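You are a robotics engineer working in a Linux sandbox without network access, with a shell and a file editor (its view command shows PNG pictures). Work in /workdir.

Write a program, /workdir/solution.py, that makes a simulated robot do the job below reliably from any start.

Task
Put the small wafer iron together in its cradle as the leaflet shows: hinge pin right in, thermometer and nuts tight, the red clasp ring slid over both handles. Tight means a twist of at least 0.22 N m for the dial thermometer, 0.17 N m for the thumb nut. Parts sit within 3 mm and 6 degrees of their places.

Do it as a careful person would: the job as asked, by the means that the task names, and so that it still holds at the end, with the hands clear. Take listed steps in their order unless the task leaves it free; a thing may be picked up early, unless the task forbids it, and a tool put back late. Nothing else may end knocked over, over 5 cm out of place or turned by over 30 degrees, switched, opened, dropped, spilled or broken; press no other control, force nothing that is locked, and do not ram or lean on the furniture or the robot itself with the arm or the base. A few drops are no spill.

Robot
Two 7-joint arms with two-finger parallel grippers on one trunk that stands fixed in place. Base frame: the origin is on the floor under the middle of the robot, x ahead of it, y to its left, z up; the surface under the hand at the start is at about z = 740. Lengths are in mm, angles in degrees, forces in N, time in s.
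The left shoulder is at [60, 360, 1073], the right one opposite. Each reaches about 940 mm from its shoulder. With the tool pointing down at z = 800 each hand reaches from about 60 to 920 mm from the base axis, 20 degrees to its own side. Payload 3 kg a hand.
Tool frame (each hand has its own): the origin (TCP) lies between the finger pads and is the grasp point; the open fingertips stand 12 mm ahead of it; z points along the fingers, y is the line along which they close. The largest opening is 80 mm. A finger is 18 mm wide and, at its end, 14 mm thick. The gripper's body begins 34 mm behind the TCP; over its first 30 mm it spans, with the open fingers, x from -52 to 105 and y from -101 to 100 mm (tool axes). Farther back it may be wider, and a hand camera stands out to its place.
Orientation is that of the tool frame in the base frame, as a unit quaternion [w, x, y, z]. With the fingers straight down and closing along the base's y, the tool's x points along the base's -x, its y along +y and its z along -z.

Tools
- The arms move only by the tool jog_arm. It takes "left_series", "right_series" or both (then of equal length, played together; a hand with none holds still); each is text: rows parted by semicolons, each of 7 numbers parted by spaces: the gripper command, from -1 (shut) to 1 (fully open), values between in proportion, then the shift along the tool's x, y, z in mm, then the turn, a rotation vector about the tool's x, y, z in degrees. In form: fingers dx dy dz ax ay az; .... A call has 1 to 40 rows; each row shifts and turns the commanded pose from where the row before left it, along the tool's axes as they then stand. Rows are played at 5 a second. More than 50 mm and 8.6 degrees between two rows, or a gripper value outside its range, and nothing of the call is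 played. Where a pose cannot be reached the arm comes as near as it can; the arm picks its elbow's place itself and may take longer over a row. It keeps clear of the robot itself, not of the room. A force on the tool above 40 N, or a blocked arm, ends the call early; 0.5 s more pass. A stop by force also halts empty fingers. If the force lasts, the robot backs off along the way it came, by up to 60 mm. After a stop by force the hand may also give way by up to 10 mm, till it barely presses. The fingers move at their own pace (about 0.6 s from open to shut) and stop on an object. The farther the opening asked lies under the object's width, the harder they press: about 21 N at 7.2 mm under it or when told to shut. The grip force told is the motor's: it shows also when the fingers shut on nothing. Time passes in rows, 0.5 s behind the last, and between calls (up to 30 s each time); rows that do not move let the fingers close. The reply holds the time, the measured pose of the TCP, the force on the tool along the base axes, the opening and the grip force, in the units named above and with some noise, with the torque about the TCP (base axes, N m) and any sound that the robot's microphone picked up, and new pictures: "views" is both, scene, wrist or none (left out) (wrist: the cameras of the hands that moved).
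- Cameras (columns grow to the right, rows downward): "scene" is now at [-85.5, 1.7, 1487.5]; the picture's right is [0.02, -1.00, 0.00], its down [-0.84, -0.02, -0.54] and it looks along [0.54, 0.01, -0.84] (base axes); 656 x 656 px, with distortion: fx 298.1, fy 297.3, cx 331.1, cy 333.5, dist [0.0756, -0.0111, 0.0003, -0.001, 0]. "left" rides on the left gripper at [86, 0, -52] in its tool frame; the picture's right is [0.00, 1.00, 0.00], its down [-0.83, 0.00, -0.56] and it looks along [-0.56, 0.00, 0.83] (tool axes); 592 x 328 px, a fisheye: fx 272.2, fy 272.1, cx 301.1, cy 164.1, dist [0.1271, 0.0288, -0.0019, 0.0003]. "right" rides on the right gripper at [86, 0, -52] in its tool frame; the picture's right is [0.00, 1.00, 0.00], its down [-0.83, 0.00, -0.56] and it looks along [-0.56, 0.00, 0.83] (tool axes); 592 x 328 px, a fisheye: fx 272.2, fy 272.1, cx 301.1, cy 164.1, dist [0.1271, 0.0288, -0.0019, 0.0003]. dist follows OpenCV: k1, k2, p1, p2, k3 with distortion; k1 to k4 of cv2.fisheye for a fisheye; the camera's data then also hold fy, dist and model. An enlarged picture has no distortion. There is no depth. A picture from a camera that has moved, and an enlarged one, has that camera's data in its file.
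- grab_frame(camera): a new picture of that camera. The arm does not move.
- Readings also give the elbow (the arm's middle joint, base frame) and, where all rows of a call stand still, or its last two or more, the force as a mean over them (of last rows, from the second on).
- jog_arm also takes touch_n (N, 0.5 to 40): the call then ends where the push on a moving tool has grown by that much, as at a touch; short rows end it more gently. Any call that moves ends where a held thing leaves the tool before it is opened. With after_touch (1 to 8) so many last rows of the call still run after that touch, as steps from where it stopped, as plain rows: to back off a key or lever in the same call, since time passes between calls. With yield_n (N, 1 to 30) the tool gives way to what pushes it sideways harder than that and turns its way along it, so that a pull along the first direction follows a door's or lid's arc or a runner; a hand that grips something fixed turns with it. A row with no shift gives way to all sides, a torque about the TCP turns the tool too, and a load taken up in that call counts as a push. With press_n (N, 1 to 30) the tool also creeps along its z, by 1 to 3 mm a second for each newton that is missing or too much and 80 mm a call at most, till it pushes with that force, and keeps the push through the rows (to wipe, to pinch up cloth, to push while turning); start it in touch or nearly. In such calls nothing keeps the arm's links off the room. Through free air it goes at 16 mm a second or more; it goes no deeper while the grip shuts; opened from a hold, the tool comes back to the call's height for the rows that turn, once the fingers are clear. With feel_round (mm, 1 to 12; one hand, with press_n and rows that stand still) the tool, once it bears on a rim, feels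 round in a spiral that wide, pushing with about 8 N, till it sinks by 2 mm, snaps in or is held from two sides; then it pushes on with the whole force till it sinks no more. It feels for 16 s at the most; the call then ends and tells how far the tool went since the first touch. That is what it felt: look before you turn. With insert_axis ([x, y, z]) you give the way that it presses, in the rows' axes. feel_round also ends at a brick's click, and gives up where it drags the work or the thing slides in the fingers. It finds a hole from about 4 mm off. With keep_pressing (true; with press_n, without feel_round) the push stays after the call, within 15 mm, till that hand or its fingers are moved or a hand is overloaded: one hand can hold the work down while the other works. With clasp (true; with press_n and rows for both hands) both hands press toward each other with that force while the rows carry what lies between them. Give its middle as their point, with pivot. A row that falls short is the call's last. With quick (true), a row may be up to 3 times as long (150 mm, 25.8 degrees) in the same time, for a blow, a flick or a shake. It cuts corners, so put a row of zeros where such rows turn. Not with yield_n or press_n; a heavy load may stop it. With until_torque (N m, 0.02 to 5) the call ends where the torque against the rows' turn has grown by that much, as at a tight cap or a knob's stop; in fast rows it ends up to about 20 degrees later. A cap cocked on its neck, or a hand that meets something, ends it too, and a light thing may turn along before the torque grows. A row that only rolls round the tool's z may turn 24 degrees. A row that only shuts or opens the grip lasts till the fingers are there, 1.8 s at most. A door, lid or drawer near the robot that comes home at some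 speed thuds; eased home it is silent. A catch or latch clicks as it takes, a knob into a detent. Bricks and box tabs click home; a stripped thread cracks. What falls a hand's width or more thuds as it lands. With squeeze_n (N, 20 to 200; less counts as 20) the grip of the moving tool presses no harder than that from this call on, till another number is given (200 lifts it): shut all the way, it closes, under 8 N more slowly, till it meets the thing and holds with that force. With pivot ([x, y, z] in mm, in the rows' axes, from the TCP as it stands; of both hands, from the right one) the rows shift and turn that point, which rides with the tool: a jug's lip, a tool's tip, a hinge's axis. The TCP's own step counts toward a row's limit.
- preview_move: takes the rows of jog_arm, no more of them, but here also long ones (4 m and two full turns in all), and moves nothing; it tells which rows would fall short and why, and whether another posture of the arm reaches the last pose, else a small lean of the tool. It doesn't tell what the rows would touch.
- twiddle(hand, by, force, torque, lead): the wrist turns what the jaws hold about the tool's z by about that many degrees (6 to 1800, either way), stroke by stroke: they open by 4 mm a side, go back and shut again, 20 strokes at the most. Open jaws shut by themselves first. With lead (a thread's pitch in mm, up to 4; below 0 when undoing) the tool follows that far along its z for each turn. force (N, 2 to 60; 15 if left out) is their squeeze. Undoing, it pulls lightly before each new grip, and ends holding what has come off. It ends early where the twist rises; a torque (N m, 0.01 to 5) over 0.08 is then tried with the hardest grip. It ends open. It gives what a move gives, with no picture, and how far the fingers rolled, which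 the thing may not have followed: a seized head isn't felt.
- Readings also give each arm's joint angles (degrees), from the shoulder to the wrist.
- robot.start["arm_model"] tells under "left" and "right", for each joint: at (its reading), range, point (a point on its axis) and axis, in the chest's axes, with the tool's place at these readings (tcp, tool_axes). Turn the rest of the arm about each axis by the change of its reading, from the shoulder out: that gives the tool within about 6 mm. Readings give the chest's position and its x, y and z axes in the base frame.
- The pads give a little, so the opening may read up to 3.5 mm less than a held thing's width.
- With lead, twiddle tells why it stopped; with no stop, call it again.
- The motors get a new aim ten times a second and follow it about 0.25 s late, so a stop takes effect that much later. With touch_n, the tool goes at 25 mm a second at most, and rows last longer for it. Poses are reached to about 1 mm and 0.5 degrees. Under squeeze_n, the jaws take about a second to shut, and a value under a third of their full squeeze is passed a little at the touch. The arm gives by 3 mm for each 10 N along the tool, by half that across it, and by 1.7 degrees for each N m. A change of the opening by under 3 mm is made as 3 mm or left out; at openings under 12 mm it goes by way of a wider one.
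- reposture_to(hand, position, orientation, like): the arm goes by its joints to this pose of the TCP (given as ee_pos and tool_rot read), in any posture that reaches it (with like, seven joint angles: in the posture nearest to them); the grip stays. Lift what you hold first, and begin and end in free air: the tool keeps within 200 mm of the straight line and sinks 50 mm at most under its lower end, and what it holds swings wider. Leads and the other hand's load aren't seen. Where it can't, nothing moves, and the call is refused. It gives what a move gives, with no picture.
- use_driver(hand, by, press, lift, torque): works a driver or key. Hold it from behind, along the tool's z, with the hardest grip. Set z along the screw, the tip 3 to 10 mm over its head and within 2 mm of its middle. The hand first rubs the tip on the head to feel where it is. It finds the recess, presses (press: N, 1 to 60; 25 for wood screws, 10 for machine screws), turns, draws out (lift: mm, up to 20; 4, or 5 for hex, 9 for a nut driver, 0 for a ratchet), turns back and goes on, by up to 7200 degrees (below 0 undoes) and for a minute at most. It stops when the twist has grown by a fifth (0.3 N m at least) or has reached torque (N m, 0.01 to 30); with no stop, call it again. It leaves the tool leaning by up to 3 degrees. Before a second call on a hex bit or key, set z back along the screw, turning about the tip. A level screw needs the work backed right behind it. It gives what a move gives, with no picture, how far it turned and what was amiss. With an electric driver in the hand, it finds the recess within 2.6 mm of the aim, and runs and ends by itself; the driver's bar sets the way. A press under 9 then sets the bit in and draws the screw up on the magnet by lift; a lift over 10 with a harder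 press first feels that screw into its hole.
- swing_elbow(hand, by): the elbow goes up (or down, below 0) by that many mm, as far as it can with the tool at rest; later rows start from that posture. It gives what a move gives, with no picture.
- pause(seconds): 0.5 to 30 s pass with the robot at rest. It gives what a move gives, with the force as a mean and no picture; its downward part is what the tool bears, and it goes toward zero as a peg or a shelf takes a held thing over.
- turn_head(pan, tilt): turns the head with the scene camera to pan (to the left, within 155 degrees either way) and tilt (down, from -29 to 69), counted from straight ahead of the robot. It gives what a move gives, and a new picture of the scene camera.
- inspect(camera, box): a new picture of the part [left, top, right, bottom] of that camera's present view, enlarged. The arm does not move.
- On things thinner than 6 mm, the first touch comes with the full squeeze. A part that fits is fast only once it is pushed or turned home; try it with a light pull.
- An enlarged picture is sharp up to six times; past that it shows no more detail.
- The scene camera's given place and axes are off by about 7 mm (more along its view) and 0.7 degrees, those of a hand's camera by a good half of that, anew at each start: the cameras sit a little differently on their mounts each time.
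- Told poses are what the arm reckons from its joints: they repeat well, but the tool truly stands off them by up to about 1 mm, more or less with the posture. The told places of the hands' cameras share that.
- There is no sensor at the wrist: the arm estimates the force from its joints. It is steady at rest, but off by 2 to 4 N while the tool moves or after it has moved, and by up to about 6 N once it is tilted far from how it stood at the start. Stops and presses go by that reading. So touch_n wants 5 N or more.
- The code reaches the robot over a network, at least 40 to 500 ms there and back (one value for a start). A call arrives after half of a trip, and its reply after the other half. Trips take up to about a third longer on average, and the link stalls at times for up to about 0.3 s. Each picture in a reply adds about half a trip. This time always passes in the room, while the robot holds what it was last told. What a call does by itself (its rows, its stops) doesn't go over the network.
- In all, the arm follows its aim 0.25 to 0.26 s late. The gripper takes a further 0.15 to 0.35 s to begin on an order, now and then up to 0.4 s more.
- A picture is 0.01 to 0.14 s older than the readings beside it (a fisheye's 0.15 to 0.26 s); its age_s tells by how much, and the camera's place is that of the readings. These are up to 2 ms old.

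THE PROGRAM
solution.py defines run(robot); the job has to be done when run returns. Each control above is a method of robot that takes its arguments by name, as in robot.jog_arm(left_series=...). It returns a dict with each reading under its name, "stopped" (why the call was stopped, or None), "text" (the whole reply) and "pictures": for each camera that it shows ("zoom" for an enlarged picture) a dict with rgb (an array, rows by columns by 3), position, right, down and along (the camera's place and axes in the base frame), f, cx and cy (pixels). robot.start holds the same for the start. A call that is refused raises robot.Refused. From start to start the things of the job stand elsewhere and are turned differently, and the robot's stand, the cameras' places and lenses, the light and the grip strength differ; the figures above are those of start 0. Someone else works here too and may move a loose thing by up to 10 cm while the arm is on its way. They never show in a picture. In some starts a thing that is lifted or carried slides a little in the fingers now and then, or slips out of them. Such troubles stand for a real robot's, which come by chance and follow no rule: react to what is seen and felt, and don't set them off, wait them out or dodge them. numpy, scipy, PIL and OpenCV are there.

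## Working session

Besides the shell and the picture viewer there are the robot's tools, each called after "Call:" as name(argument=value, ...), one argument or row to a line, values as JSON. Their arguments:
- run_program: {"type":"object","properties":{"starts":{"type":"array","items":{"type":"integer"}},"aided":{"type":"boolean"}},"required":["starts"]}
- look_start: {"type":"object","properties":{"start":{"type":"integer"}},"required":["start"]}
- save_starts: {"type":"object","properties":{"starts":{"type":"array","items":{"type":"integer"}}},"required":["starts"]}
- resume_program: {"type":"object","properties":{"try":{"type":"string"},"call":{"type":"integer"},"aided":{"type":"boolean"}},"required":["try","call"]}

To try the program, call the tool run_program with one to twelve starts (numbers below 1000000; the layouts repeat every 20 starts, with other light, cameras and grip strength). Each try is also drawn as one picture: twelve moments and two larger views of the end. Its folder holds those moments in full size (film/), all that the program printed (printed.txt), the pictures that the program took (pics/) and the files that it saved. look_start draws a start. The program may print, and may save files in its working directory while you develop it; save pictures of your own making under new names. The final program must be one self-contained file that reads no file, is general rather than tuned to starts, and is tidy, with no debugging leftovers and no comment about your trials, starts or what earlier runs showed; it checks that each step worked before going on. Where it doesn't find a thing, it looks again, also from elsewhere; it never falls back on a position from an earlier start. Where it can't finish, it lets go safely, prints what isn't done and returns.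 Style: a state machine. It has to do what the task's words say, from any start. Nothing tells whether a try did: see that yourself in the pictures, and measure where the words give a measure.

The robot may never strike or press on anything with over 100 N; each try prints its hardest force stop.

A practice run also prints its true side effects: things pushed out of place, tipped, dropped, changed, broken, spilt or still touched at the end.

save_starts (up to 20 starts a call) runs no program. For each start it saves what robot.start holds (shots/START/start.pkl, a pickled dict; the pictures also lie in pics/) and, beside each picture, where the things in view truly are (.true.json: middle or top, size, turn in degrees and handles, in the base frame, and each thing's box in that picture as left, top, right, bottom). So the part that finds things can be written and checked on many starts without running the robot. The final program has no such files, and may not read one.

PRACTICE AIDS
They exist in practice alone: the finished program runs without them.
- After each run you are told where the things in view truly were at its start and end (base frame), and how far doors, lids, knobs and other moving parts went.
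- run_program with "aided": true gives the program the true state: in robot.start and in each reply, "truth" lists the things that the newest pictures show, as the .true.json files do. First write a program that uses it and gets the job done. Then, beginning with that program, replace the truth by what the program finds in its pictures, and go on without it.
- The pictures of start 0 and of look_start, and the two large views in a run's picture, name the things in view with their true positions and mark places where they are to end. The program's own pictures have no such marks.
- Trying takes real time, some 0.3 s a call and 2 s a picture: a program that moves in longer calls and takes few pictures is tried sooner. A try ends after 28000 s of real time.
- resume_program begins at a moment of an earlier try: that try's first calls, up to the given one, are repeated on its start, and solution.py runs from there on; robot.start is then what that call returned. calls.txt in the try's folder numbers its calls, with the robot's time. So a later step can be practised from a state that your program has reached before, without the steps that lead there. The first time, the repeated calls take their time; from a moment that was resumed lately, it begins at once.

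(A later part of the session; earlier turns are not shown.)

```bash
cd /workdir; sed -n 945,1425p solution.py
```

```text
class Hold:
    """A way to take a part by two sides that lie width apart, with the tool's pose in the part's frame.
    A part that is taken askew may turn square in the fingers, which then shut to the least width."""

    def __init__(self, price, width, tool, least=None):
        self.price, self.width, self.tool, self.least = price, width, tool, min(width, least or width)


def holds(width, pad, depths, leans, turns=((0, 180, 0),), shifts=((0, 0, 0),)):
    """Holds in which the pads meet the part at pad, and the fingertips go on past it by a depth."""
    ways = [Hold(abs(lean) / 15 + (depths[0] - depth) / 1.5 + norm(shift) / 10, width,
                 pose(np.add(pad, shift), turn) @ pose(turn=(0, lean, 0)) @ pose((0, 0, depth - FINGERTIP)))
            for depth, lean, turn, shift in itertools.product(depths, leans, turns, shifts)]
    return sorted(ways, key=lambda hold: hold.price)


SLANT = 180 / np.sqrt(2)
LEANS = (0, -15, 15, -30, 30, 45)
ALL_LEANS = LEANS + (-45, 60, -60, 75, 90)
HOLDS = {
    LOWER: holds(16, (252, 0, 7), [3], (-15, -30), [(180, 0, 0)]),
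    PLATE: holds(22, (0, 0, 23), [9], [0], [(SLANT, SLANT, 0), (-SLANT, SLANT, 0)]),
    PIN: holds(15.5, (0, 0, 5.5), [5.5, 3.5, 1.5], (0, -15, 15, 30, 45), [(SLANT, 0, -SLANT)]),
    COVER: holds(32, (0, 0, 15.5), [5.5, 3], (0, -15, 15)) + holds(32, (0, 0, 17.5), [4.5], (-30, 30, 45)),
    DIAL: holds(43, (0, 0, 18), [7, 4], ALL_LEANS) + holds(30.4, (0, 0, 4), [1.5], (0, -30, 30), [(0, 0, 0)]),
    SPACER: holds(16.8, (0, 0, 5), [3.3, 1.5, 0, -1.5, -3], ALL_LEANS)
    + holds(10, (0, 0, 5), [3, 0], [0], [(90, 0, 0)])
    + holds(16.8, (0, 0, 5), [3.3, 0], [0], shifts=[(5, 0, 0), (-5, 0, 0)]),
    GRIP: holds(30, (0, 0, 7), [5, 3, 1], LEANS, shifts=[(x, 0, 0) for x in (0, -18, 18, -36, 36)]),
    NUT: holds(22.5, (0, 0, 6), [3.5, 1.5, 0, -1.5], ALL_LEANS, [(0, 180, 0), (0, 0, 0)])
    + holds(12, (0, 0, 6), [4, 0], [0], [(90, 0, 0)]),
    RING: holds(23.6, (0, 0, 0), [5, 2.5, 0.5], ALL_LEANS, [(0, -90, 0)],
                [(x, 0, z) for x in (0, 4) for z in (0, -4, 4)])
    + holds(13.3, (0, 0, 0), [4, 0], ALL_LEANS, [(90, 0, 0)])
    + holds(26.6, (0, 0, 0), [4, 1], ALL_LEANS, [np.full(3, -120 / np.sqrt(3))]),
}


def askew(part):
    """The part's holds, turned about the tool's axis: they are less sure, but may get it out of a corner."""
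    ways = []
    for hold, angle in itertools.product(HOLDS[part], (15, -15, 30, -30)):
        tool = hold.tool @ pose(turn=(0, 0, angle))
        x, y, z = apply(inv(tool), part.cloud).T
        between = y[(abs(x) < 9.5) & (z < FINGERTIP)]
        if np.ptp(between) < hold.width + 20:
            middle = pose((0, (between.min() + between.max()) / 2, 0))
            ways.append(Hold(hold.price + abs(angle) / 10, np.ptp(between), tool @ middle, hold.width))
    return sorted(ways, key=lambda hold: hold.price)


class Step:
    """One step of the leaflet. The part comes along entry, from run_up mm away, to its seat, which is given in
    the frame of its base. With a torque it is screwed on over the last mm, the thread, of 1 mm pitch."""

    def __init__(self, part, base, seat, run_up, entry=(0, 0, -1), push=7.0, thread=0.0, torque=None):
        self.part, self.base, self.seat = part, base, seat
        self.run_up, self.entry, self.push = run_up, np.array(entry, float), push
        self.thread, self.torque = thread, torque
        self.slides = entry[2] == 0     # nothing but friction keeps it in its seat
        self.tight = not torque         # as far as the hand can feel, it needs no more pushing or screwing
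        self.turns = 0.0                # how far it has been screwed
        self.done = False
        self.shaken = False             # it is done, but may have slid since


def leaflet_steps():
    return [Step(PLATE, LOWER, pose((0, 0, 10.7)), 28, push=10),
            Step(PIN, LOWER, frame(HINGE - (0, 41, 0), UP, (0, 1, 0)), 60, entry=(0, 1, 0), push=14),
            Step(COVER, PLATE, pose((0, 0, 12.5)), 42),
            Step(DIAL, PLATE, pose((0, 0, 34.9)), 20, thread=4.0, torque=0.22),
            *[Step(SPACER, PLATE, pose((x, 0, 12.3)), 47) for x in STUDS],
            Step(GRIP, PLATE, pose((np.mean(STUDS), 0, 22.3)), 37),
            *[Step(NUT, PLATE, pose((x, 0, 36.3)), 23, thread=6.6, torque=0.17) for x in STUDS],
            Step(RING, PLATE, frame((242.3, 0, 2.2), UP, (1, 0, 0)), 40, entry=(-1, 0, 0), push=15)]


class Site:
    """A pose at which a part is to be taken or let go of, among the points of a cloud that the hand keeps clear
    of. The hand comes and goes along its own axis, and with the part also from the shift come_from."""

    def __init__(self, part, T, cloud, come_from=(0, 0, 0), ways=None):
        self.part, self.pose, self.come_from, self.holds = part, T, come_from, ways or HOLDS[part]
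        self.cloud = near(cloud, part.middle(T))
        self.stance = functools.cache(self.stance)

    def stance(self, arm, hold, spare):
        """The price and tool pose of the best way to have that hold with spare mm of opening, or None."""
        boxes = hand_boxes(hold.width, hold.width + spare)
        options = [(arm.unease(tool), tool) for tool in self.pose @ np.array(self.part.twins) @ hold.tool
                   if tool[2, 2] < -0.45 and all(map(arm.reaches, (tool, raised(tool, 50), tool @ APPROACH)))]
        best = None
        for price, tool in sorted(options, key=lambda option: option[0]):
            if best and best[0] <= price:
                break
            gap = clearance(tool, boxes, self.cloud)
            if gap > 1.8:
                price += max(0, 2.8 - gap) * 2 + max(0, 8 - clearance(raised(tool, 5), boxes, self.cloud)) / 2
                ways = [tool @ APPROACH, tool @ pose(APPROACH[:3, 3] / 2), shifted(tool, self.come_from)]
                if (best is None or price < best[0]) and all(clearance(way, boxes, self.cloud) > 1.8 for way in ways):
                    best = price, tool
        return best

    def easiest(self, arms, spare=7):
        """The best plan to take the part here, with no goal. Its price is infinite if there is none."""
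        best = Plan(np.inf, *[None] * 5)
        for hold, arm in itertools.product(self.holds, arms):
            found = hold.price < best.price - 0.5 and self.stance(arm, hold, spare)
            if found and hold.price + found[0] < best.price:
                best = Plan(hold.price + found[0], arm, hold, found[1], hold.width + spare, None)
        return best


def plan_move(arm, start, goal):
    """The best plan to take the part at one site and let go of it at another; None if there is none."""
    best = None
    for hold in start.holds:
        if (best is None or hold.price < best.price) and start.stance(arm, hold, 7):
            put = goal.stance(arm, hold, 6)
            for spare, extra in ((14, 0), (7, 1.5)) if put else ():
                take = start.stance(arm, hold, spare)
                if take and (best is None or hold.price + extra + take[0] + put[0] < best.price):
                    best = Plan(hold.price + extra + take[0] + put[0], arm, hold, take[1], hold.width + spare, put[1])
    return best


def way_out(load, cloud):
    """The level shift that brings the points of a load out from under whatever overhangs them."""
    tree = KDTree(cloud[cloud[:, 2] > load[:, 2].min() + 2])

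    def gap(start, end):
        return min(tree.query(load + shift, distance_upper_bound=9)[0].min() for shift in np.linspace(start, end, 25))

    least = min(5, gap(0 * UP, 0 * UP) - 0.7)
    shifts = [distance * heading(a) for distance in (10, 20, 35, 50, 75) for a in range(0, 360, 30)]
    return next((shift for shift in [0 * UP] + shifts
                 if gap(shift, shift + 75 * UP) > least and gap(0 * UP, shift) > least), 0 * UP)


def routes(arm, goal, boxes, cloud):
    """Different ways to goal, each as its corners: up, across with room to spare, and down."""
    levels = (0, 785, 800, 830, 860, 890, 930, 1000, 1060)
    stretches = [arm.stretch(arm.aim), arm.stretch(goal)]
    least, most = min(190, *stretches) - 3, max(702, *stretches) + 3
    given = set()
    for margin, pull, level, turn_early in itertools.product((12, 4), (0, -70, 70, -140, 140), levels, (False, True)):
        kind = pull, level > 900, turn_early
        if kind in given:
            continue
        first, last = (raised(T, max(0, level - T[2, 3])) for T in (arm.aim, goal))
        corners = [first]
        if pull:
            corners.append(shifted(first, (pull, 0, 0)))
        if turn_early:
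            corners.append(placed(last, corners[-1][:3, 3]))
        if pull:
            corners.append(shifted(last, (pull, 0, 0)))
        corners.append(last)
        poses = [first] + [T for a, b in zip(corners, corners[1:]) for T in arm.way(a, b, 20, 5)]
        if (all(least < arm.stretch(T) < most for T in poses)
                and all(clearance(T, boxes, cloud) > margin for T in poses)):
            given.add(kind)
            yield corners + [goal]


# ---------------------------------------------------------------- what is known of the table

Thing = collections.namedtuple('Thing', 'part pose trust')
FLAT = [6, 6, 0, 0, 0, 10]
COLUMNS = np.concatenate([circle(95, z, 40) + (60, y, 0) for y in (-360, 360) for z in range(740, 1100, 15)])
CRADLE_WALLS = sum(cradle_block(z - 4, z) for z in (0, -8, -16)).points


class Bench:
    """Where the iron, the leaflet and the loose things are, and which steps are done."""

    def __init__(self, iron, leaflet):
        self.steps = leaflet_steps()
        self.centred = {LOWER: iron, PLATE: iron @ self.steps[0].seat}
        self.bases = dict(self.centred)     # the two halves, which move about within their play
        self.leaflet = leaflet
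        self.fixed = np.concatenate([COLUMNS, apply(iron, CRADLE_WALLS)])
        self.things = []
        self.square = False     # the handles have been lined up, and not been shaken since

    def seat(self, step):
        return self.bases[step.base] @ step.seat

    def entry(self, step):
        return self.bases[step.base][:3, :3] @ step.entry

    def next_step(self):
        return next((step for step in self.steps if step.shaken or not step.done), None)

    def assembled(self, before=None):
        """The parts of the iron with their poses: as it stands, or as it will before a step."""
        steps = self.steps[:self.steps.index(before)] if before else [step for step in self.steps if step.done]
        return [(LOWER, self.bases[LOWER])] + [(step.part, self.bases.get(step.part, self.seat(step)))
                                               for step in steps]

    def group(self, base):
        """The edges of a half of the iron and of what is fixed on it, in that half's frame."""
        return base.edges + sum((step.part.edges.at(step.seat) for step in self.steps
                                 if step.done and step.base is base is PLATE), base.solid)

    def solids(self, but=None):
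        return sum(part.solid.at(T) for part, T in self.assembled() + [(LEAFLET, self.leaflet)] if part is not but)

    def wanted(self, part):
        return 1 if part is BOARD else sum(step.part is part and not step.done for step in self.steps)

    def loose(self, part):
        return [thing for thing in self.things if thing.part is part]

    def missing(self):
        return [step.part for step in self.steps if len(self.loose(step.part)) < self.wanted(step.part)]

    def forget(self, thing):
        self.things = [other for other in self.things if other is not thing]

    def cloud(self, without=None, before=None):
        """Points on all that a hand has to keep clear of: now, or before a step."""
        gone = {step.part for step in self.steps[:self.steps.index(before)]} - {before.part} if before else ()
        others = [thing[:2] for thing in self.things if thing is not without and thing.part not in gone]
        return np.concatenate([self.fixed] + [apply(T, part.cloud) for part, T in
                                              self.assembled(before) + [(LEAFLET, self.leaflet)] + others])

    def site(self, thing, ways=None):
        return Site(thing.part, thing.pose, self.cloud(thing), ways=ways)

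    def hemmed_in(self, arms):
        """The later steps, each with its part, whose part will be much harder to take when its turn comes."""
        for step in self.steps[self.steps.index(self.next_step()) + 1:]:
            grown = np.concatenate([apply(shifted(T, (margin, 0, 0)), part.cloud) for margin in (-10, 10)
                                    for part, T in self.assembled(step) + [(LEAFLET, self.leaflet)]])
            for thing in self.loose(step.part):
                later = Site(thing.part, thing.pose, grown).easiest(arms).price
                if later > 3 and later > self.site(thing).easiest(arms).price + 2.5:
                    yield step, thing

    def level_at(self, point):
        on_board = any((abs(apply(inv(board.pose), point)[:2]) < BOARD.high[:2]).all() for board in self.loose(BOARD))
        return TABLE + BOARD_HEIGHT * on_board

    def free_spots(self, thing):
        """Places on the table in front of the iron with room for the thing, the nearest to it first."""
        tree = KDTree(self.cloud(without=thing)[:, :2])
        spots = [np.r_[self.bases[LOWER][:2, 3] + shift, TABLE]
                 for shift in itertools.product((-120, -160, -200), range(-500, 340, 30))]
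        return sorted((spot for spot in spots if tree.query(spot[:2])[0] > thing.part.radius + 32),
                      key=lambda spot: abs(spot[1]) + norm(spot - thing.pose[:3, 3]) / 2)

    def take_stock(self, view, hand=()):
        """Notes the loose things that the view shows, large ones first. hand are hulls that block it."""
        margin = 2.5 * view.scale_at(view.on_level(view.centre, TABLE)) + 1
        standing = [hull for part, T in self.assembled() + [(LEAFLET, self.leaflet)] for hull in part.hulls(T)]
        unknown = view.covered(standing + list(hand), margin)
        if hand:
            self.things = [thing._replace(trust=max(0.21, thing.trust * (1 - 0.7 * view.shows(*thing[:2], unknown))))
                           for thing in self.things]
        for part in (BOARD, PLATE, COVER, GRIP, PIN, DIAL, RING, NUT, SPACER):
            level_at = self.level_at if part is not BOARD else lambda _: TABLE
            for score, T in spot(part, view, unknown, level_at) if self.wanted(part) else ():
                if score > 0.4 and -720 < (T - self.bases[LOWER])[1, 3] < 480:
                    T, match = refine(part, [view], T, FLAT, 3 + part.radius / 15)
                    self.note(Thing(part, T, score * match * view.shows(part, T)))
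            if part is not BOARD:
                unknown |= view.covered([hull for thing in self.loose(part) if thing.trust > 0.25
                                         for hull in part.hulls(thing.pose)], margin)

    def perches(self, step, point):
        """How the step's part may have come to rest on the iron near point: poses, each with its shifts."""
        part, corner = step.part, np.r_[point[:2] - 500, 0]
        yield self.seat(step), -np.arange(step.run_up)[:, None] * self.entry(step)
        heights = np.full((1000, 1000), TABLE)
        hulls = [hull - corner for other, T in self.assembled() for hull in other.hulls(T)]
        for hull in sorted(hulls, key=lambda hull: hull[:, 2].max()):
            cv2.fillConvexPoly(heights, cv2.convexHull(np.int32(hull[:, :2])), hull[:, 2].max())
        grid = np.array(list(itertools.product(range(-60, 61, 2), range(-60, 61, 2), [0])))
        for rest in part.rests:
            for T in (part.lying(way, point) for way in ways_to_lie(part, rest)):
                x, y, z = (apply(T, part.cloud[::len(part.cloud) // 120 + 1]) + grid[:, None] - corner).T
                lift = (heights[np.int32(y), np.int32(x)] - z).max(0)
                aloft = point[2] + lift > TABLE + 5
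                if aloft.any():
                    yield T, (grid + lift[:, None] * UP)[aloft]

    def note_perched(self, step, views, point):
        """Notes the step's part if edges that are not the iron's own show it lying on the iron near point.
        Tells whether they do."""
        part = step.part
        iron = sum(other.edges.at(T) for other, T in self.assembled()) + cradle().at(self.bases[LOWER])
        fresh = [~view.covered(iron.points[iron.visible(view.eye), None], 1.2 * view.scale_at(point)) for view in views]

        def best_of(T, shifts=np.zeros((1, 3))):
            scores = np.mean([salience(part, view, mask, T, shifts) for view, mask in zip(views, fresh)], 0)
            return scores.max(), shifted(T, shifts[scores.argmax()])

        guesses = sorted(itertools.starmap(best_of, self.perches(step, point)), key=lambda guess: -guess[0])
        fits = [refine(part, views, T, [3, 3, 3, 8, 8, 8], reach, self.solids())
                for _, T in guesses[:6] for reach in (1.9, 4)]
        evidence, T = max(((match * best_of(T)[0], T) for T, match in fits), key=lambda fit: fit[0])
        if evidence > 0.35:
            self.note(Thing(part, T, 1.0))
        return evidence > 0.35

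    def note(self, thing):
        """Keeps the most trusted sightings, as many of a kind as are still wanted."""
        part, kept = thing.part, []
        for other in sorted(self.loose(part) + [thing], key=lambda other: -other.trust):
            if other.trust > 0.2 and all(norm(part.middle(other.pose) - part.middle(better.pose)) > 1.5 * part.radius
                                         for better in kept):
                kept.append(other)
        self.things = [other for other in self.things if other.part is not part] + kept[:self.wanted(part)]


# ---------------------------------------------------------------- the state machine

PATIENCE = 9    # setbacks in one step before the job is given up
PIN_IN_LUG = 44     # so far short of its seat, the first lug guides the pin


def fingers(tool, width):
    """The two fingers as shapes."""
    return [box(-10, 10, y0, y1, -45, FINGERTIP + 0.5, 20).at(tool)
            for y0, y1 in ((width / 2 - 0.5, width / 2 + 22), (-width / 2 - 22, -width / 2 + 0.5))]


PALM = box(-35, 27, -104, 104, -110, -36.5, 100)


def steadied(part, T):
    """The same pose without the noise of a fit: a part that nearly rests flat does so exactly, and a
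    round one has its x axis as high as it can be."""
    middle = part.middle(T)
    for rest in part.rests:
        up = max((sign * twin[:3, :3] @ rest[2, :3] for twin in part.twins for sign in (1, -1)), key=T[2, :3].dot)
        if part is not PIN and angle_between(up, T[2, :3]) < 4:
            T = pose(turn=np.degrees(np.cross(T[:3, :3] @ up, UP))) @ T
    if part.round:
        T = frame(T[:3, 3], UP if abs(T[2, 2]) < 0.999 else (1, 0, 0), T[:3, 2])
    return shifted(T, middle - part.middle(T))


class Job:
    """Each state is a method that does its share and gives the next state; None ends the job.
    A state that fails raises an exception, as a rule Trouble, which leads to the state recover."""

    def __init__(self, robot):
        self.robot = robot
        self.arms = [Arm(robot, 'left'), Arm(robot, 'right')]
        self.head = self.bench = None
        self.arm = None         # the arm that is out over the table
        self.step = None        # the step whose part is being handled
        self.thing = None       # that part as it lay
        self.spot = None        # where it is to be set down, if it cannot go straight to its seat
        self.plan = None
        self.held = None        # its pose in the tool's frame while it is in the hand
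        self.failed = None      # the state that failed last
        self.blocked = False    # whether that was for the arm alone
        self.setbacks = collections.Counter()

    # ------------------------------------------------------------ moving

    def boxes(self):
        """What the working hand fills, with its load."""
        boxes = hand_boxes(self.arm.width, max(self.arm.width, self.arm.opening))
        if self.held is None:
            return boxes
        load = apply(self.held, self.step.part.cloud)
        return np.concatenate([boxes, [(load.min(0), load.max(0))]])

    def travel(self, goal, *onward):
        """Takes the working hand to goal, by a way from which the arm can go on through the poses onward."""
        arm, boxes, cloud = self.arm, self.boxes(), self.bench.cloud()
        if min(clearance(T, boxes, COLUMNS) for T in (arm.aim, goal)) < 12:    # the arm itself keeps off them
            cloud = cloud[cloud[:, 0] > COLUMNS[:, 0].max()]
        for route in routes(arm, goal, boxes, cloud):
            if arm.can_follow(*route, *onward):
                return arm.move(*route) if self.held is None else arm.move(*route, step=25, turn=6)
        raise Blocked(arm, goal, 'there is no free way')

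    def use(self, arm):
        """Makes room for arm by sending the other one home. One that is cramped goes there too, to unwind."""
        out = self.arm
        if out is not None and (out is not arm or out.is_cramped()):
            try:
                self.travel(out.home)
            except Blocked:
                out.move(above(out.aim, out.home))
            if out.is_cramped():
                out.unwind()
        self.arm = arm

    def nearest_arm(self, point):
        return min(self.arms, key=lambda arm: norm(point - arm.shoulder))

    def short_of_seat(self, distance):
        """The tool pose with which the held part is that far from its seat."""
        return shifted(self.bench.seat(self.step) @ inv(self.held), -distance * self.bench.entry(self.step))

    def way_to_go(self, T):
        """How far the step's part at T is short of its seat, and how far off the line that leads there."""
        part, entry = self.step.part, self.bench.entry(self.step)
        miss = part.middle(self.bench.seat(self.step)) - part.middle(T)
        return miss @ entry, norm(np.cross(miss, entry))

    def is_at_seat(self, T):
        short, aside = self.way_to_go(T)
        return -5 < short < self.step.run_up and aside < 12

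    def is_entering(self, T):
        """Tells whether the step's part at T is on its pin or in its hole, and so is to be pushed on."""
        step, (short, aside) = self.step, self.way_to_go(T)
        return step.part is not PLATE and short < step.run_up - 8 and aside < (6 if short < step.thread + 3 else 2)

    def is_home(self, T):
        step = self.step
        short, aside = self.way_to_go(T)
        allowed = 1.2 if step.shaken else 2.0 if step.slides else 2.8
        turned = norm(rotation_of(inv(self.bench.seat(step)) @ T))
        return step.tight and short < allowed and aside < (5 if step.part is PLATE else 3.2) and turned < 5

    def release(self):
        self.arm.set_opening(max(self.arm.width, self.plan.hold.width + 6))
        self.held = None
        self.arm.move(self.arm.aim @ APPROACH, step=10)

    # ------------------------------------------------------------ planning

    def best_plan(self, arms, start, goal):
        plans = filter(None, (plan_move(arm, start, goal) for arm in arms))
        return min(plans, key=lambda plan: plan.price + 2 * (plan.arm is not self.arm), default=None)

    def plan_to_seat(self, T):
        """A plan for the part at T. One that is screwed on needs an arm that can stand right over its seat."""
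        bench, step = self.bench, self.step
        seat, cloud = bench.seat(step), bench.cloud(self.thing, before=step)
        arms = [arm for arm in self.arms if not step.torque or arm.stretch(seat @ HOLDS[step.part][0].tool) < 698]
        return self.best_plan(arms, Site(step.part, T, cloud),
                              Site(step.part, seat, cloud, -step.run_up * bench.entry(step)))

    def detours(self, rests, ways=None):
        """Ways to bring the thing to a free place on the table first, with one of the rests: each with its price all
        the way to the seat, the pose there and the plan. A small part may be set down aslant, to drop flat."""
        part, start, cloud = self.step.part, self.bench.site(self.thing, ways), self.bench.cloud(self.thing)
        places, options = self.bench.free_spots(self.thing)[:12:3], []
        for tried, (place, rest, yaw) in enumerate(itertools.product(places, rests, (0, 180, 90, -90))):
            turn, sides = pose(turn=(0, 0, yaw)), np.ptp(apply(rest, part.cloud), axis=0)
            safe = 0.42 * np.degrees(np.arctan2(sides, sides[2]))
            for slant in [(0, 0, 0), (0, safe[0], 0), (safe[1], 0, 0)][:3 if part.small else 1]:
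                spot = part.lying(turn @ pose(turn=slant) @ rest, place)
                plan = self.best_plan(self.arms, start, Site(part, spot, cloud))
                if plan:
                    onward = self.plan_to_seat(part.lying(turn @ rest, place))
                    options.append((plan.price + norm(slant) / 12 + (onward.price if onward else 30), spot, plan))
                    break
            if any(price < 9 + tried / 2 for price, _, _ in options):
                break
        return options

    def plan_errand(self):
        """Decides how the thing is taken, and whether it goes straight to its seat."""
        direct = self.plan_to_seat(self.thing.pose) if self.step is self.bench.next_step() else None
        options = [(direct.price - 2, None, direct)] if direct else []
        if direct is None or direct.price > 7:
            options += self.detours(self.step.part.rests)
        options = options or self.detours([self.thing.pose]) or self.detours([self.thing.pose], askew(self.step.part))
        if not options:
            raise Trouble(f'no hand can take the {self.step.part.name}')
        _, self.spot, self.plan = min(options, key=lambda option: option[0])

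    # ------------------------------------------------------------ looking

    def hand(self, tool=None):
        """The working hand and its load, which hide what lies behind them."""
        tool = self.arm.tcp if tool is None else tool
        load = [] if self.held is None else [self.step.part.solid.at(tool @ self.held)]
        return sum(fingers(tool, self.arm.width) + [PALM.at(tool)] + load).unseen()
```

```bash
cd /workdir; sed -n 1425,1894p solution.py
```

```text
    def look_from(self, point, distance, turn, span, target=None, unlike=None):
        """A view of point from about that distance and that turn off the straight way, if there is room for
        one. It is to show the target points past the iron, and to differ from the view unlike."""
        arm, solids, options = self.arm, self.bench.solids(), []
        ahead = bearing(point - arm.shoulder) / 2
        postures = ((30, 0), (42, 0), (15, 0), (42, -15), (30, -15), (42, -30), (30, 20))
        for aside, farther, posture in itertools.product((0, -25, 25, -50, 50, -80, 80), (0, 50), postures):
            tool = viewpoint(point, distance + farther, ahead + turn + aside, *posture)
            eye = apply(tool, MOUNT[:3, 3])
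            if arm.reaches(tool) and (unlike is None or angle_between(eye - point, unlike.eye - point) > 24):
                hidden = 0 if target is None else solids.hides(target, eye).mean()
                price = abs(aside) / 200 + farther / 1000 + postures.index(posture) / 200
                options.append((price + hidden + arm.mishaps_near(tool), tool))
        cloud = near(self.bench.cloud(), point, 450)
        for _, tool in sorted(options, key=lambda option: option[0]):
            if clearance(tool, hand_boxes(0, 80), cloud) > 20:
                self.travel(tool)
                return arm.look(point, span)
        return None

    def look_round(self, point, turn=0, target=None):
        """Takes stock of what lies round point."""
        view = self.look_from(point, 260, turn, 400, target)
        if view:
            self.bench.take_stock(view, [finger.points for finger in fingers(view.tool, self.arm.width)])

    def sight(self, base, view, point, screens):
        """Finds just where a half of the iron is near point: both have play. Tells whether it was found."""
        bench = self.bench
        group, screens = bench.group(base), screens + bench.solids(but=base)
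        T, match = track(Part(base.name, [(group, 'black')]), view, bench.centred[base], bench.bases[base], screens)
        if match > 0.4:
            mark = Part(base.name, [(group.around(apply(inv(T), point), self.step.part.radius + 32), 'black')])
            fine, fit = refine(mark, [view], T, [0.7, 0.7, 0.1, 0, 0, 0], 1.2, screens)
            bench.bases[base] = frame((fine if fit > 0.4 else T)[:3, 3], T[:3, 0], UP)
        return match > 0.4

    def gauge(self):
        """Finds how the part sits in the fingers now. Gives how far it has slid."""
        arm, part = self.arm, self.step.part
        view = arm.look(part.middle(arm.tcp @ self.held), min(400, 40 + 2.4 * part.radius))
        fits, shown = [], len(part.edges.at(self.held).visible(arm.mount[:3, 3]))
        for sag, tip, reach in itertools.product(range(-6, 13, 3), (0, -4, 4, -8, 8), (1.9, 4)):
            guess = inv(arm.tcp) @ raised(arm.tcp @ pose(turn=(0, tip, 0)) @ self.held, -sag)
            twist, match = adjust(part, [view], lambda x, _: inv(arm.mount) @ nudged(guess, x),
                                  [0.7, 0.5, 1.5, 0.5, 4, 1], reach, sum(fingers(inv(guess), arm.width)).unseen())
            held = nudged(guess, twist)
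            slid = norm(apply(held, part.cloud) - apply(self.held, part.cloud), axis=1).max()
            evidence = (match - 0.35) * min(1, len(part.edges.at(held).visible(arm.mount[:3, 3])) / (0.9 * shown))
            fits.append((evidence - 0.02 * np.hypot(sag / 3, tip / 8) - slid / 300, match, held, slid))
        _, match, held, slid = max(fits, key=lambda fit: fit[0])
        if match < 0.35:
            raise Trouble(f'the {part.name} has slipped in the fingers')
        self.held = held
        return slid

    def lookout(self):
        """A pose before the seat from which the camera sees the most of it past the held part."""
        bench, step = self.bench, self.step
        hover, base = self.short_of_seat(step.run_up), bench.bases[step.base]
        mark = bench.group(step.base).at(base).around(step.part.middle(bench.seat(step)), step.part.radius + 20)
        past = apply(self.held, step.part.cloud)[:, 0].max()
        cloud, solids, options = bench.cloud(), bench.solids(but=step.base), [(0, hover)]
        backs = (0, 0.5 * past, past, past + 20, past + 50, past + 80)
        for aside, rise, back in itertools.product((0, 55, -55), (0, 12, 35), backs):
            if aside and any(count > 20 for count, _ in options):
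                break
            tool = raised(hover, rise) @ pose((-back, aside, 0))
            way = np.linspace(tool, above(hover, tool), 5)
            if self.arm.reaches(tool) and all(clearance(T, self.boxes(), cloud) > 5 for T in way):
                shown = (mark + solids + self.hand(tool)).visible(apply(tool, MOUNT[:3, 3]))
                _, down, depth = apply(inv(tool @ MOUNT), mark.points[shown]).T
                options.append((np.sum(abs(down) < 0.6 * depth) * (1 - (rise + back) / 400), tool))
        return max(options, key=lambda option: option[0])[1]

    def views_of_seat(self):
        """Views of the step's seat: from where the hand is, if that is near, and then from other sides."""
        part, seat = self.step.part, self.bench.seat(self.step)
        point, span = part.middle(seat), min(400, 60 + 2.4 * part.radius)
        if norm(self.arm.tcp[:3, 3] - point) < 130:
            yield self.arm.look(point, span)
        yield from filter(None, (self.look_from(point, 150 + part.radius, turn, span, apply(seat, part.cloud[::12]))
                                 for turn in (-60, 60, 0)))

    def locate(self, view):
        """The step's part on its way into the seat, and how well that fits the view."""
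        bench, step = self.bench, self.step
        part, seat = step.part, bench.seat(step)
        if not self.sight(step.base, view, part.middle(seat), self.hand() + part.solid.at(seat)):
            return seat, 0.0
        seat, entry, screens = bench.seat(step), bench.entry(step), self.hand() + bench.solids(but=part)
        spread = [2, 2, 1.5, 1, 1, 1.5] if part is PLATE else np.r_[0.7 + 1.3 * abs(entry), 1.5, 1.5, 1.5]
        fits = [refine(part, [view], shifted(seat, -short * entry), spread, reach, screens)
                for short in np.arange(0, min(step.run_up - 8, 25), 3) for reach in (1.9, 3)]
        return max([(seat, 0.0)] + [fit for fit in fits if self.way_to_go(fit[0])[0] > -2.2],
                   key=lambda fit: fit[1] - 0.005 * self.way_to_go(fit[0])[0])

    # ------------------------------------------------------------ states: getting to know the table

    def find_iron(self):
        self.arm = None
        for arm in self.arms:
            arm.opening = 80.0
            arm.move(arm.home)
        self.head = Head(self.robot)
        for aside in (0, 300, -300):
            view = self.head.look((620, aside, 780), 1300)
            nothing = view.covered([], 0)
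            for score, guess in spot(LOWER, view, nothing, lambda _: TABLE + CRADLE_HEIGHT)[:3]:
                guess = placed(guess, (*guess[:2, 3], TABLE + CRADLE_HEIGHT))
                closer = self.head.look(LOWER.middle(guess), 560)
                iron, match = max((refine(LOWER, [closer], shifted(guess, (x, 0, 0)), [20, 20, 10, 0, 0, 10], 25)
                                   for x in (0, 30, -30)), key=lambda fit: fit[1])
                if score > 0.4 and match > 0.6:
                    iron = placed(iron, closer.on_level(closer.project(iron[:3, 3]), guess[2, 3]))
                    behind = [pose((iron[0, 3] + 150, iron[1, 3] - 60, TABLE), (0, 0, a)) for a in range(-24, 25, 4)]
                    guess = likeness(LEAFLET, view, nothing, behind, 200)[1]
                    self.bench = Bench(iron, refine(LEAFLET, [view], guess, [30, 30, 0, 0, 0, 6], 25)[0])
                    return self.calibrate
        raise Trouble('the iron is not in sight')

    def calibrate(self):
        """Each hand views the lower half from several sides to learn how its camera sits; then the head does."""
        bench = self.bench
        seen = iron = bench.bases[LOWER]
        for arm in self.arms:
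            self.use(arm)
            end = -75 if arm.sign * seen[1, 0] < 0 else 235
            sights = [(70, 300, 0, 460), (0, 220, 65, 260), (0, 220, -65, 260), (end, 160, 40, 130),
                      (end, 160, -40, 130)]
            views = [self.look_from(apply(iron, (x, 0, 10)), distance, turn + wrap(130 * self.setbacks[None]) / 6, span)
                     for x, distance, turn, span in sights]
            arm.mount, arm.focus, iron, match = fit_camera([view for view in views if view], iron)
            if match < 0.55:
                raise Trouble(f'the {arm.side} camera does not agree with the iron')
        self.use(None)
        self.head.align(seen, iron)
        self.bench = Bench(frame(iron[:3, 3], iron[:3, 0], UP), shifted(bench.leaflet, (iron - seen)[:3, 3]))
        return self.survey

    def survey(self):
        """Finds the loose things anew: with the head, and with the hands where the head misses some."""
        bench = self.bench
        self.use(None)
        bench.things = []
        centre = bench.bases[LOWER][:3, 3]
        for aside in (-90, -420, 240):
            bench.take_stock(self.head.look(centre + (-70, aside, -20), 620))
        turn = (0, 60, -60)[self.setbacks[self.step] % 3]
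        for ahead, aside in [(70, -170), (70, 130), *itertools.product((-200, 0, 130), (-420, -200, 0, 220))]:
            if not bench.missing():
                break
            point = centre + (ahead, aside, -20)
            self.use(self.nearest_arm(point))
            self.look_round(point, turn, point[None])
        return self.choose

    # ------------------------------------------------------------ states: one part

    def choose(self):
        """Picks what to do next."""
        bench = self.bench
        self.step = bench.next_step()
        if self.step is None:
            return self.finish
        if self.step.shaken:
            return self.review
        if self.step.part is RING and not bench.square:
            return self.line_up
        if not bench.loose(self.step.part):
            raise Trouble(f'the {self.step.part.name} is not in sight')
        self.thing = max(bench.loose(self.step.part), key=lambda thing: thing.trust)
        self.step, self.thing = next((errand for errand in bench.hemmed_in(self.arms) if self.setbacks[errand[0]] < 3),
                                     (self.step, self.thing))
        plan = self.plan_to_seat(self.thing.pose)
        self.use(plan.arm if plan and plan.price < 8 else self.nearest_arm(self.thing.pose[:3, 3]))
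        return self.measure

    def measure(self):
        """Finds the part among its neighbours, and then from two sides just how it lies."""
        part, bench = self.step.part, self.bench
        was = part.middle(self.thing.pose)
        self.look_round(was, 0, apply(self.thing.pose, part.cloud[::12]))
        self.thing = max(bench.loose(part), key=lambda thing: thing.trust - norm(part.middle(thing.pose) - was) / 400)
        point, target = part.middle(self.thing.pose), apply(self.thing.pose, part.cloud[::12])
        distance, span = 150 + part.radius, 50 + 2.4 * part.radius
        first = self.look_from(point, distance, -35, span, target)
        views = [view for view in (first, self.look_from(point, distance, 35, span, target, first)) if view]
        T, match = examine(part, views, self.thing.pose, bench.solids())
        bench.forget(self.thing)
        if match < 0.35:
            raise Trouble(f'the {part.name} is not where it was')
        T = steadied(part, T)
        level = min((TABLE, TABLE + BOARD_HEIGHT), key=lambda level: abs(level - part.foot(T)))
        self.thing = Thing(part, raised(T, max(0, level - part.foot(T))), 1.0)
        bench.note(self.thing)
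        self.plan_errand()
        same_arm = self.plan.arm is self.arm
        self.use(self.plan.arm)
        return self.grasp if same_arm else self.measure

    def grasp(self):
        """Takes a last look from close by, takes the part and lifts it clear."""
        arm, part, plan, bench, T = self.arm, self.step.part, self.plan, self.bench, self.thing.pose
        arm.opening = plan.opening
        self.travel(plan.take @ APPROACH, plan.take, raised(plan.take, 25))
        view, screens = arm.look(part.middle(T), 40 + 2.4 * part.radius), self.hand() + bench.solids()
        if len((screens + part.edges.at(T)).visible(view.eye)) > 0.3 * len(part.edges.at(T).visible(view.eye)):
            spread = [2, 2, 0.2, 0, 0, 0 if part.round else 1]
            T, match = max((refine(part, [view], T, spread, reach, screens) for reach in (4, 1.9)),
                           key=lambda fit: fit[1])
            if match < 0.22:
                raise Trouble(f'the {part.name} has been moved')
        take = T @ inv(self.thing.pose) @ plan.take
        arm.move(take @ APPROACH, take @ pose((0, 0, -32)))
        if arm.feel(take, 8, 2.5) > 2:
            raise Trouble(f'something is in the way of the {part.name}')
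        arm.set_opening(0)
        if not plan.hold.least - 3.5 <= arm.width <= plan.hold.width + 2.5:
            raise Trouble(f'the fingers missed the {part.name}')
        bench.forget(self.thing)
        goal = bench.seat(self.step) if self.spot is None else self.spot
        centred = shifted(inv(take) @ T, apply(inv(arm.tcp), take[:3, 3]) * (1, 0, 1))
        self.held = min((centred @ twin for twin in part.twins),
                        key=lambda held: norm(rotation_of(inv(goal) @ plan.put @ held)))
        if self.is_entering(T):
            for place in bench.free_spots(self.thing)[:1]:
                self.plan = plan._replace(take=part.lying(T, place) @ inv(T) @ take)
            return self.push
        shift = way_out(apply(T, part.cloud), bench.cloud())
        self.plan = plan._replace(take=shifted(take, shift))
        arm.move(raised(take, 2), raised(self.plan.take, 2), raised(self.plan.take, 25), step=6)
        return self.carry if self.spot is None else self.set_down

    def set_down(self):
        """Lays the part on the table: at the spot chosen for it, or else where the plan has it come from."""
        arm, part = self.arm, self.step.part
        tool = self.plan.take if self.spot is None else self.spot @ inv(self.held)
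        self.travel(raised(tool, 45), tool)
        arm.feel(raised(tool, -3), 6)
        self.bench.note(Thing(part, arm.tcp @ self.held, 1.0))
        self.release()
        self.setbacks[self.step] += 1
        return self.choose if self.setbacks[self.step] < PATIENCE else self.finish

    def carry(self):
        """Brings the part before its seat and looks just where both are. A part that has slid gets a second look."""
        arm, step, bench = self.arm, self.step, self.bench
        self.travel(self.lookout(), self.short_of_seat(step.run_up), self.short_of_seat(0))
        slid = self.gauge()
        point = step.part.middle(bench.seat(step))
        if not self.sight(step.base, arm.look(point, min(300, 90 + 2 * step.part.radius)), point, self.hand()):
            raise Trouble(f'the seat of the {step.part.name} is not in sight')
        hover = self.short_of_seat(step.run_up)
        arm.move(above(hover, arm.aim), hover, step=12)
        if slid > 2.5:
            self.gauge()
        arm.move(self.short_of_seat(step.run_up - 3), step=12)
        arm.settle(self.short_of_seat(step.run_up - 3), bench.entry(step))
        return self.push

    def push(self):
        """Feels the part home, or down to its thread. Where it catches on a rim, it is pushed more firmly, and
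        then the hand feels round for the way in. Not so the pin, which that would lever out of the fingers."""
        arm, step = self.arm, self.step
        entry = self.bench.entry(step)
        for force, spiral in (step.push, 0), (20, 0), (step.push, 2.5):
            if spiral:
                arm.play([arm.aim] * 5, press_n=12, feel_round=spiral, insert_axis=(entry @ arm.aim[:3, :3]).tolist())
            arm.feel(shifted(arm.aim, (self.way_to_go(arm.aim @ self.held)[0] + 10) * entry), force)
            short, aside = self.way_to_go(arm.tcp @ self.held)
            arrived = short < step.thread + 3.5 and aside < 7
            if arrived or step.part is PIN and (short > PIN_IN_LUG or force > step.push):
                break
        if not arrived:
            raise Trouble(f'the {step.part.name} stuck {short:.0f} mm short')
        if step.part is NUT and short < 1 and not step.turns:
            self.spot = NUT.lying(arm.tcp @ self.held, self.bench.free_spots(self.thing)[0])
            raise Trouble('the thumb nut meets no thread: it seems to be upside down')
        for other in self.bench.steps:
            if other.done and other.slides and (step.torque or step.slides):
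                other.shaken, other.tight = True, not step.torque   # screwing walks it out by more than shows
        if step.torque:
            return self.tighten
        self.release()
        return self.check

    def tighten(self):
        """Screws the part down with the hand on its axis, until the wrist feels more than the twist asked for.
        Where the fingers slip before that, it is tried with less to spare."""
        arm, step, hold = self.arm, self.step, HOLDS[self.step.part][0]
        T = arm.tcp @ self.held
        short = self.way_to_go(T)[0]
        turns = max(short, step.thread - step.turns - 0.5, 0)
        height = turns - short + hold.tool[2, 3] - step.part.centre[2]
        centred = hand_pose(step.part.middle(T) + height * UP, yaw_of(arm.aim))
        self.held, self.bench.square = None, False
        if norm((centred - arm.tcp)[:3, 3]) > 1.2 or angle_between(arm.tcp[:3, 2], -UP) > 1.5:
            arm.set_opening(hold.width + 8)
            arm.move(centred, step=4, turn=3)
        turns += 2
        for spare in (1.3, 1.15, 1.03):
            stopped = None
            while turns > 0.1 and not stopped:
                rolled, stopped = arm.screw(turns, spare * step.torque)
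                turns -= max(rolled, 0.2)
                step.turns += rolled
            if stopped:
                step.tight = 'twist' in stopped
                break
            turns = 0.2
        self.release()
        return self.check

    def review(self):
        """Goes to look at a part that may have slid out of its seat."""
        self.use(self.nearest_arm(self.bench.seat(self.step)[:3, 3]))
        self.step.done = False
        return self.check

    def check(self):
        """Looks whether the part sits right. One that is on its way in, but not home, is taken again."""
        step, part, bench = self.step, self.step.part, self.bench
        fits = []
        for view in self.views_of_seat():
            T, match = self.locate(view)
            fits += [T] * (match > 0.5)
            if match > 0.7 or len(fits) > 1 or match > 0.5 and self.is_home(T):
                break
        felt_home = step.torque and step.tight and step.turns > step.thread - 2
        step.done, step.shaken = self.is_home(fits[-1]) if fits else bool(felt_home), False
        if step.done:
            if part is PLATE:
                bench.bases[PLATE] = frame((*fits[-1][:2, 3], bench.seat(step)[2, 3]), fits[-1][:3, 0], UP)
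            return self.choose
        if not fits:
            step.turns = 0.0
            raise Trouble(f'the {part.name} is not in its place')
        self.setbacks[step] += 0.5
        self.thing, self.spot, step.tight = Thing(part, steadied(part, fits[-1]), 1.0), None, not step.torque
        plan = self.plan_to_seat(self.thing.pose)
        if plan is None or self.setbacks[step] > PATIENCE:
            raise Trouble(f'the {part.name} does not go home')
        self.use(plan.arm)
        self.plan = plan._replace(put=plan.take)
        return self.grasp

    def line_up(self):
        """Pinches the ends of the handles, so that one lies over the other and the ring can pass."""
        bench = self.bench
        cloud = bench.cloud()
        cloud = cloud[norm(cloud - apply(bench.bases[LOWER], (256, 0, 12)), axis=1) > 26]
        plan = Site(LOWER, bench.bases[LOWER], cloud).easiest(self.arms, 30)
        arm, hold = plan.arm, plan.hold
        if arm is None:
            raise Trouble('no hand can reach the ends of the handles')
        self.use(arm)
        self.plan, arm.opening = plan, plan.opening
        self.travel(plan.take @ APPROACH, plan.take)
        tips = self.sight_tips()
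        pinch = bench.bases[LOWER] @ hold.tool
        arm.move(pinch @ APPROACH)
        if arm.feel(pinch, 8, 2.5) > 2:
            raise Trouble('something is in the way at the ends of the handles')
        arm.set_opening(0)
        lined_up = abs(arm.width - hold.width) < 2.5
        self.release()
        if not lined_up or self.sight_tips() > max(2.5, tips / 2):
            raise Trouble('the handles do not line up')
        bench.square = True
        return self.choose

    def sight_tips(self):
        """How far the end of one handle is off to the side of the other."""
        bases = self.bench.bases
        point = apply(bases[LOWER], (245, 0, 12))
        view = self.arm.look(point, 120)
        for base in (PLATE, LOWER):
            self.sight(base, view, point, self.hand())
        return abs(apply(inv(bases[LOWER]) @ bases[PLATE], (250, 0, 0))[1])

    # ------------------------------------------------------------ states: setbacks and the end

    def after(self, state, trouble):
        """The state that follows one that failed."""
        print(f'{state.__name__}: {trouble}')
        self.failed, self.blocked = state, isinstance(trouble, Blocked)
        self.setbacks[self.step] += 1
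        if state == self.grasp:
            self.arm.mishaps.append(self.plan.take)
        if state == self.push or state == self.carry and self.blocked:
            self.arm.mishaps.append(self.plan.put)
        if state == self.finish:
            return None
        return self.recover if self.setbacks[self.step] < PATIENCE else self.finish

    def recover(self):
        """Gets the hand clear. With the part still in it, it tries again; else it looks where the part is."""
        arm, step = self.arm, self.step
        for each in self.arms:
            each.rest()
        if self.failed in (self.find_iron, self.calibrate):
            self.use(None)
            return self.find_iron
        if self.held is not None and arm.width > 2.5:
            if self.is_at_seat(arm.tcp @ self.held):
                short = self.way_to_go(arm.tcp @ self.held)[0]
                arm.move(shifted(arm.aim, (short - step.run_up) * self.bench.entry(step)), step=4)
            if arm.width < 0.75 * self.plan.hold.least:     # it hangs lower now, by a thinner place
                self.held, self.spot = inv(arm.tcp) @ raised(arm.tcp @ self.held, -25), None
                return self.set_down
            self.use(arm)
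            return self.carry if self.spot is None and self.setbacks[step] % 3 < 2 else self.set_down
        at_seat = (self.failed in (self.push, self.tighten)
                   or self.failed == self.grasp and self.is_at_seat(self.thing.pose))
        if self.blocked and self.failed in (self.choose, self.measure, self.grasp, self.review, self.check):
            self.held = None
            self.use(arm)
            return self.review if at_seat or self.failed in (self.review, self.check) else self.choose
        if self.failed in (self.choose, self.survey, self.search, self.recover) or arm is None:
            self.held = None
            return self.survey
        if self.failed == self.line_up:
            self.release()
            return self.choose
        if self.held is not None:
            self.thing = Thing(step.part, arm.tcp @ self.held, 0)
            at_seat = at_seat or self.way_to_go(self.thing.pose)[1] < 20    # it may have dropped into place
        if self.failed not in (self.measure, self.check):
            self.release()
        return self.check if at_seat else self.search if self.setbacks[step] % 4 < 3 else self.survey

    def search(self):
        """Looks for the part round the place where it was last: on the iron, if that is near, and on the table."""
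        bench, part = self.bench, self.step.part
        last = bench.seat(self.step) if self.failed == self.check else self.thing.pose
        point = np.r_[part.middle(last)[:2], TABLE]
        if len(near(apply(bench.bases[LOWER], LOWER.cloud), point, 90)):
            aloft, distance, span = point + 50 * UP, 200 + part.radius / 2, 160 + 2 * part.radius
            views = list(filter(None, (self.look_from(aloft, distance, turn, span) for turn in (0, 70, -70))))
            if len(views) > 1 and bench.note_perched(self.step, views, aloft):
                return self.choose
        for turn in (0, 70, -70):
            self.look_round(point, turn)
            if part not in bench.missing():
                return self.choose
        raise Trouble(f'the {part.name} is lost')

    def finish(self):
        """Lays down what is still in the hand, takes the hands clear and tells what is not done."""
        if self.held is not None:
            with contextlib.suppress(Trouble, self.robot.Refused):
                self.spot = None
                self.set_down()
        steps = self.bench.steps if self.bench else leaflet_steps()
        undone = [step.part.name for step in steps if not step.done]
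        print('Not done: ' + ', '.join(undone) if undone else 'The wafer iron is put together.')
        self.use(None)
        return None


def run(robot):
    job = Job(robot)
    state = job.find_iron
    while state:
        try:
            state = state()
        except Exception as trouble:    # whatever it is, the hands have to end up safe
            state = job.after(state, trouble)
```

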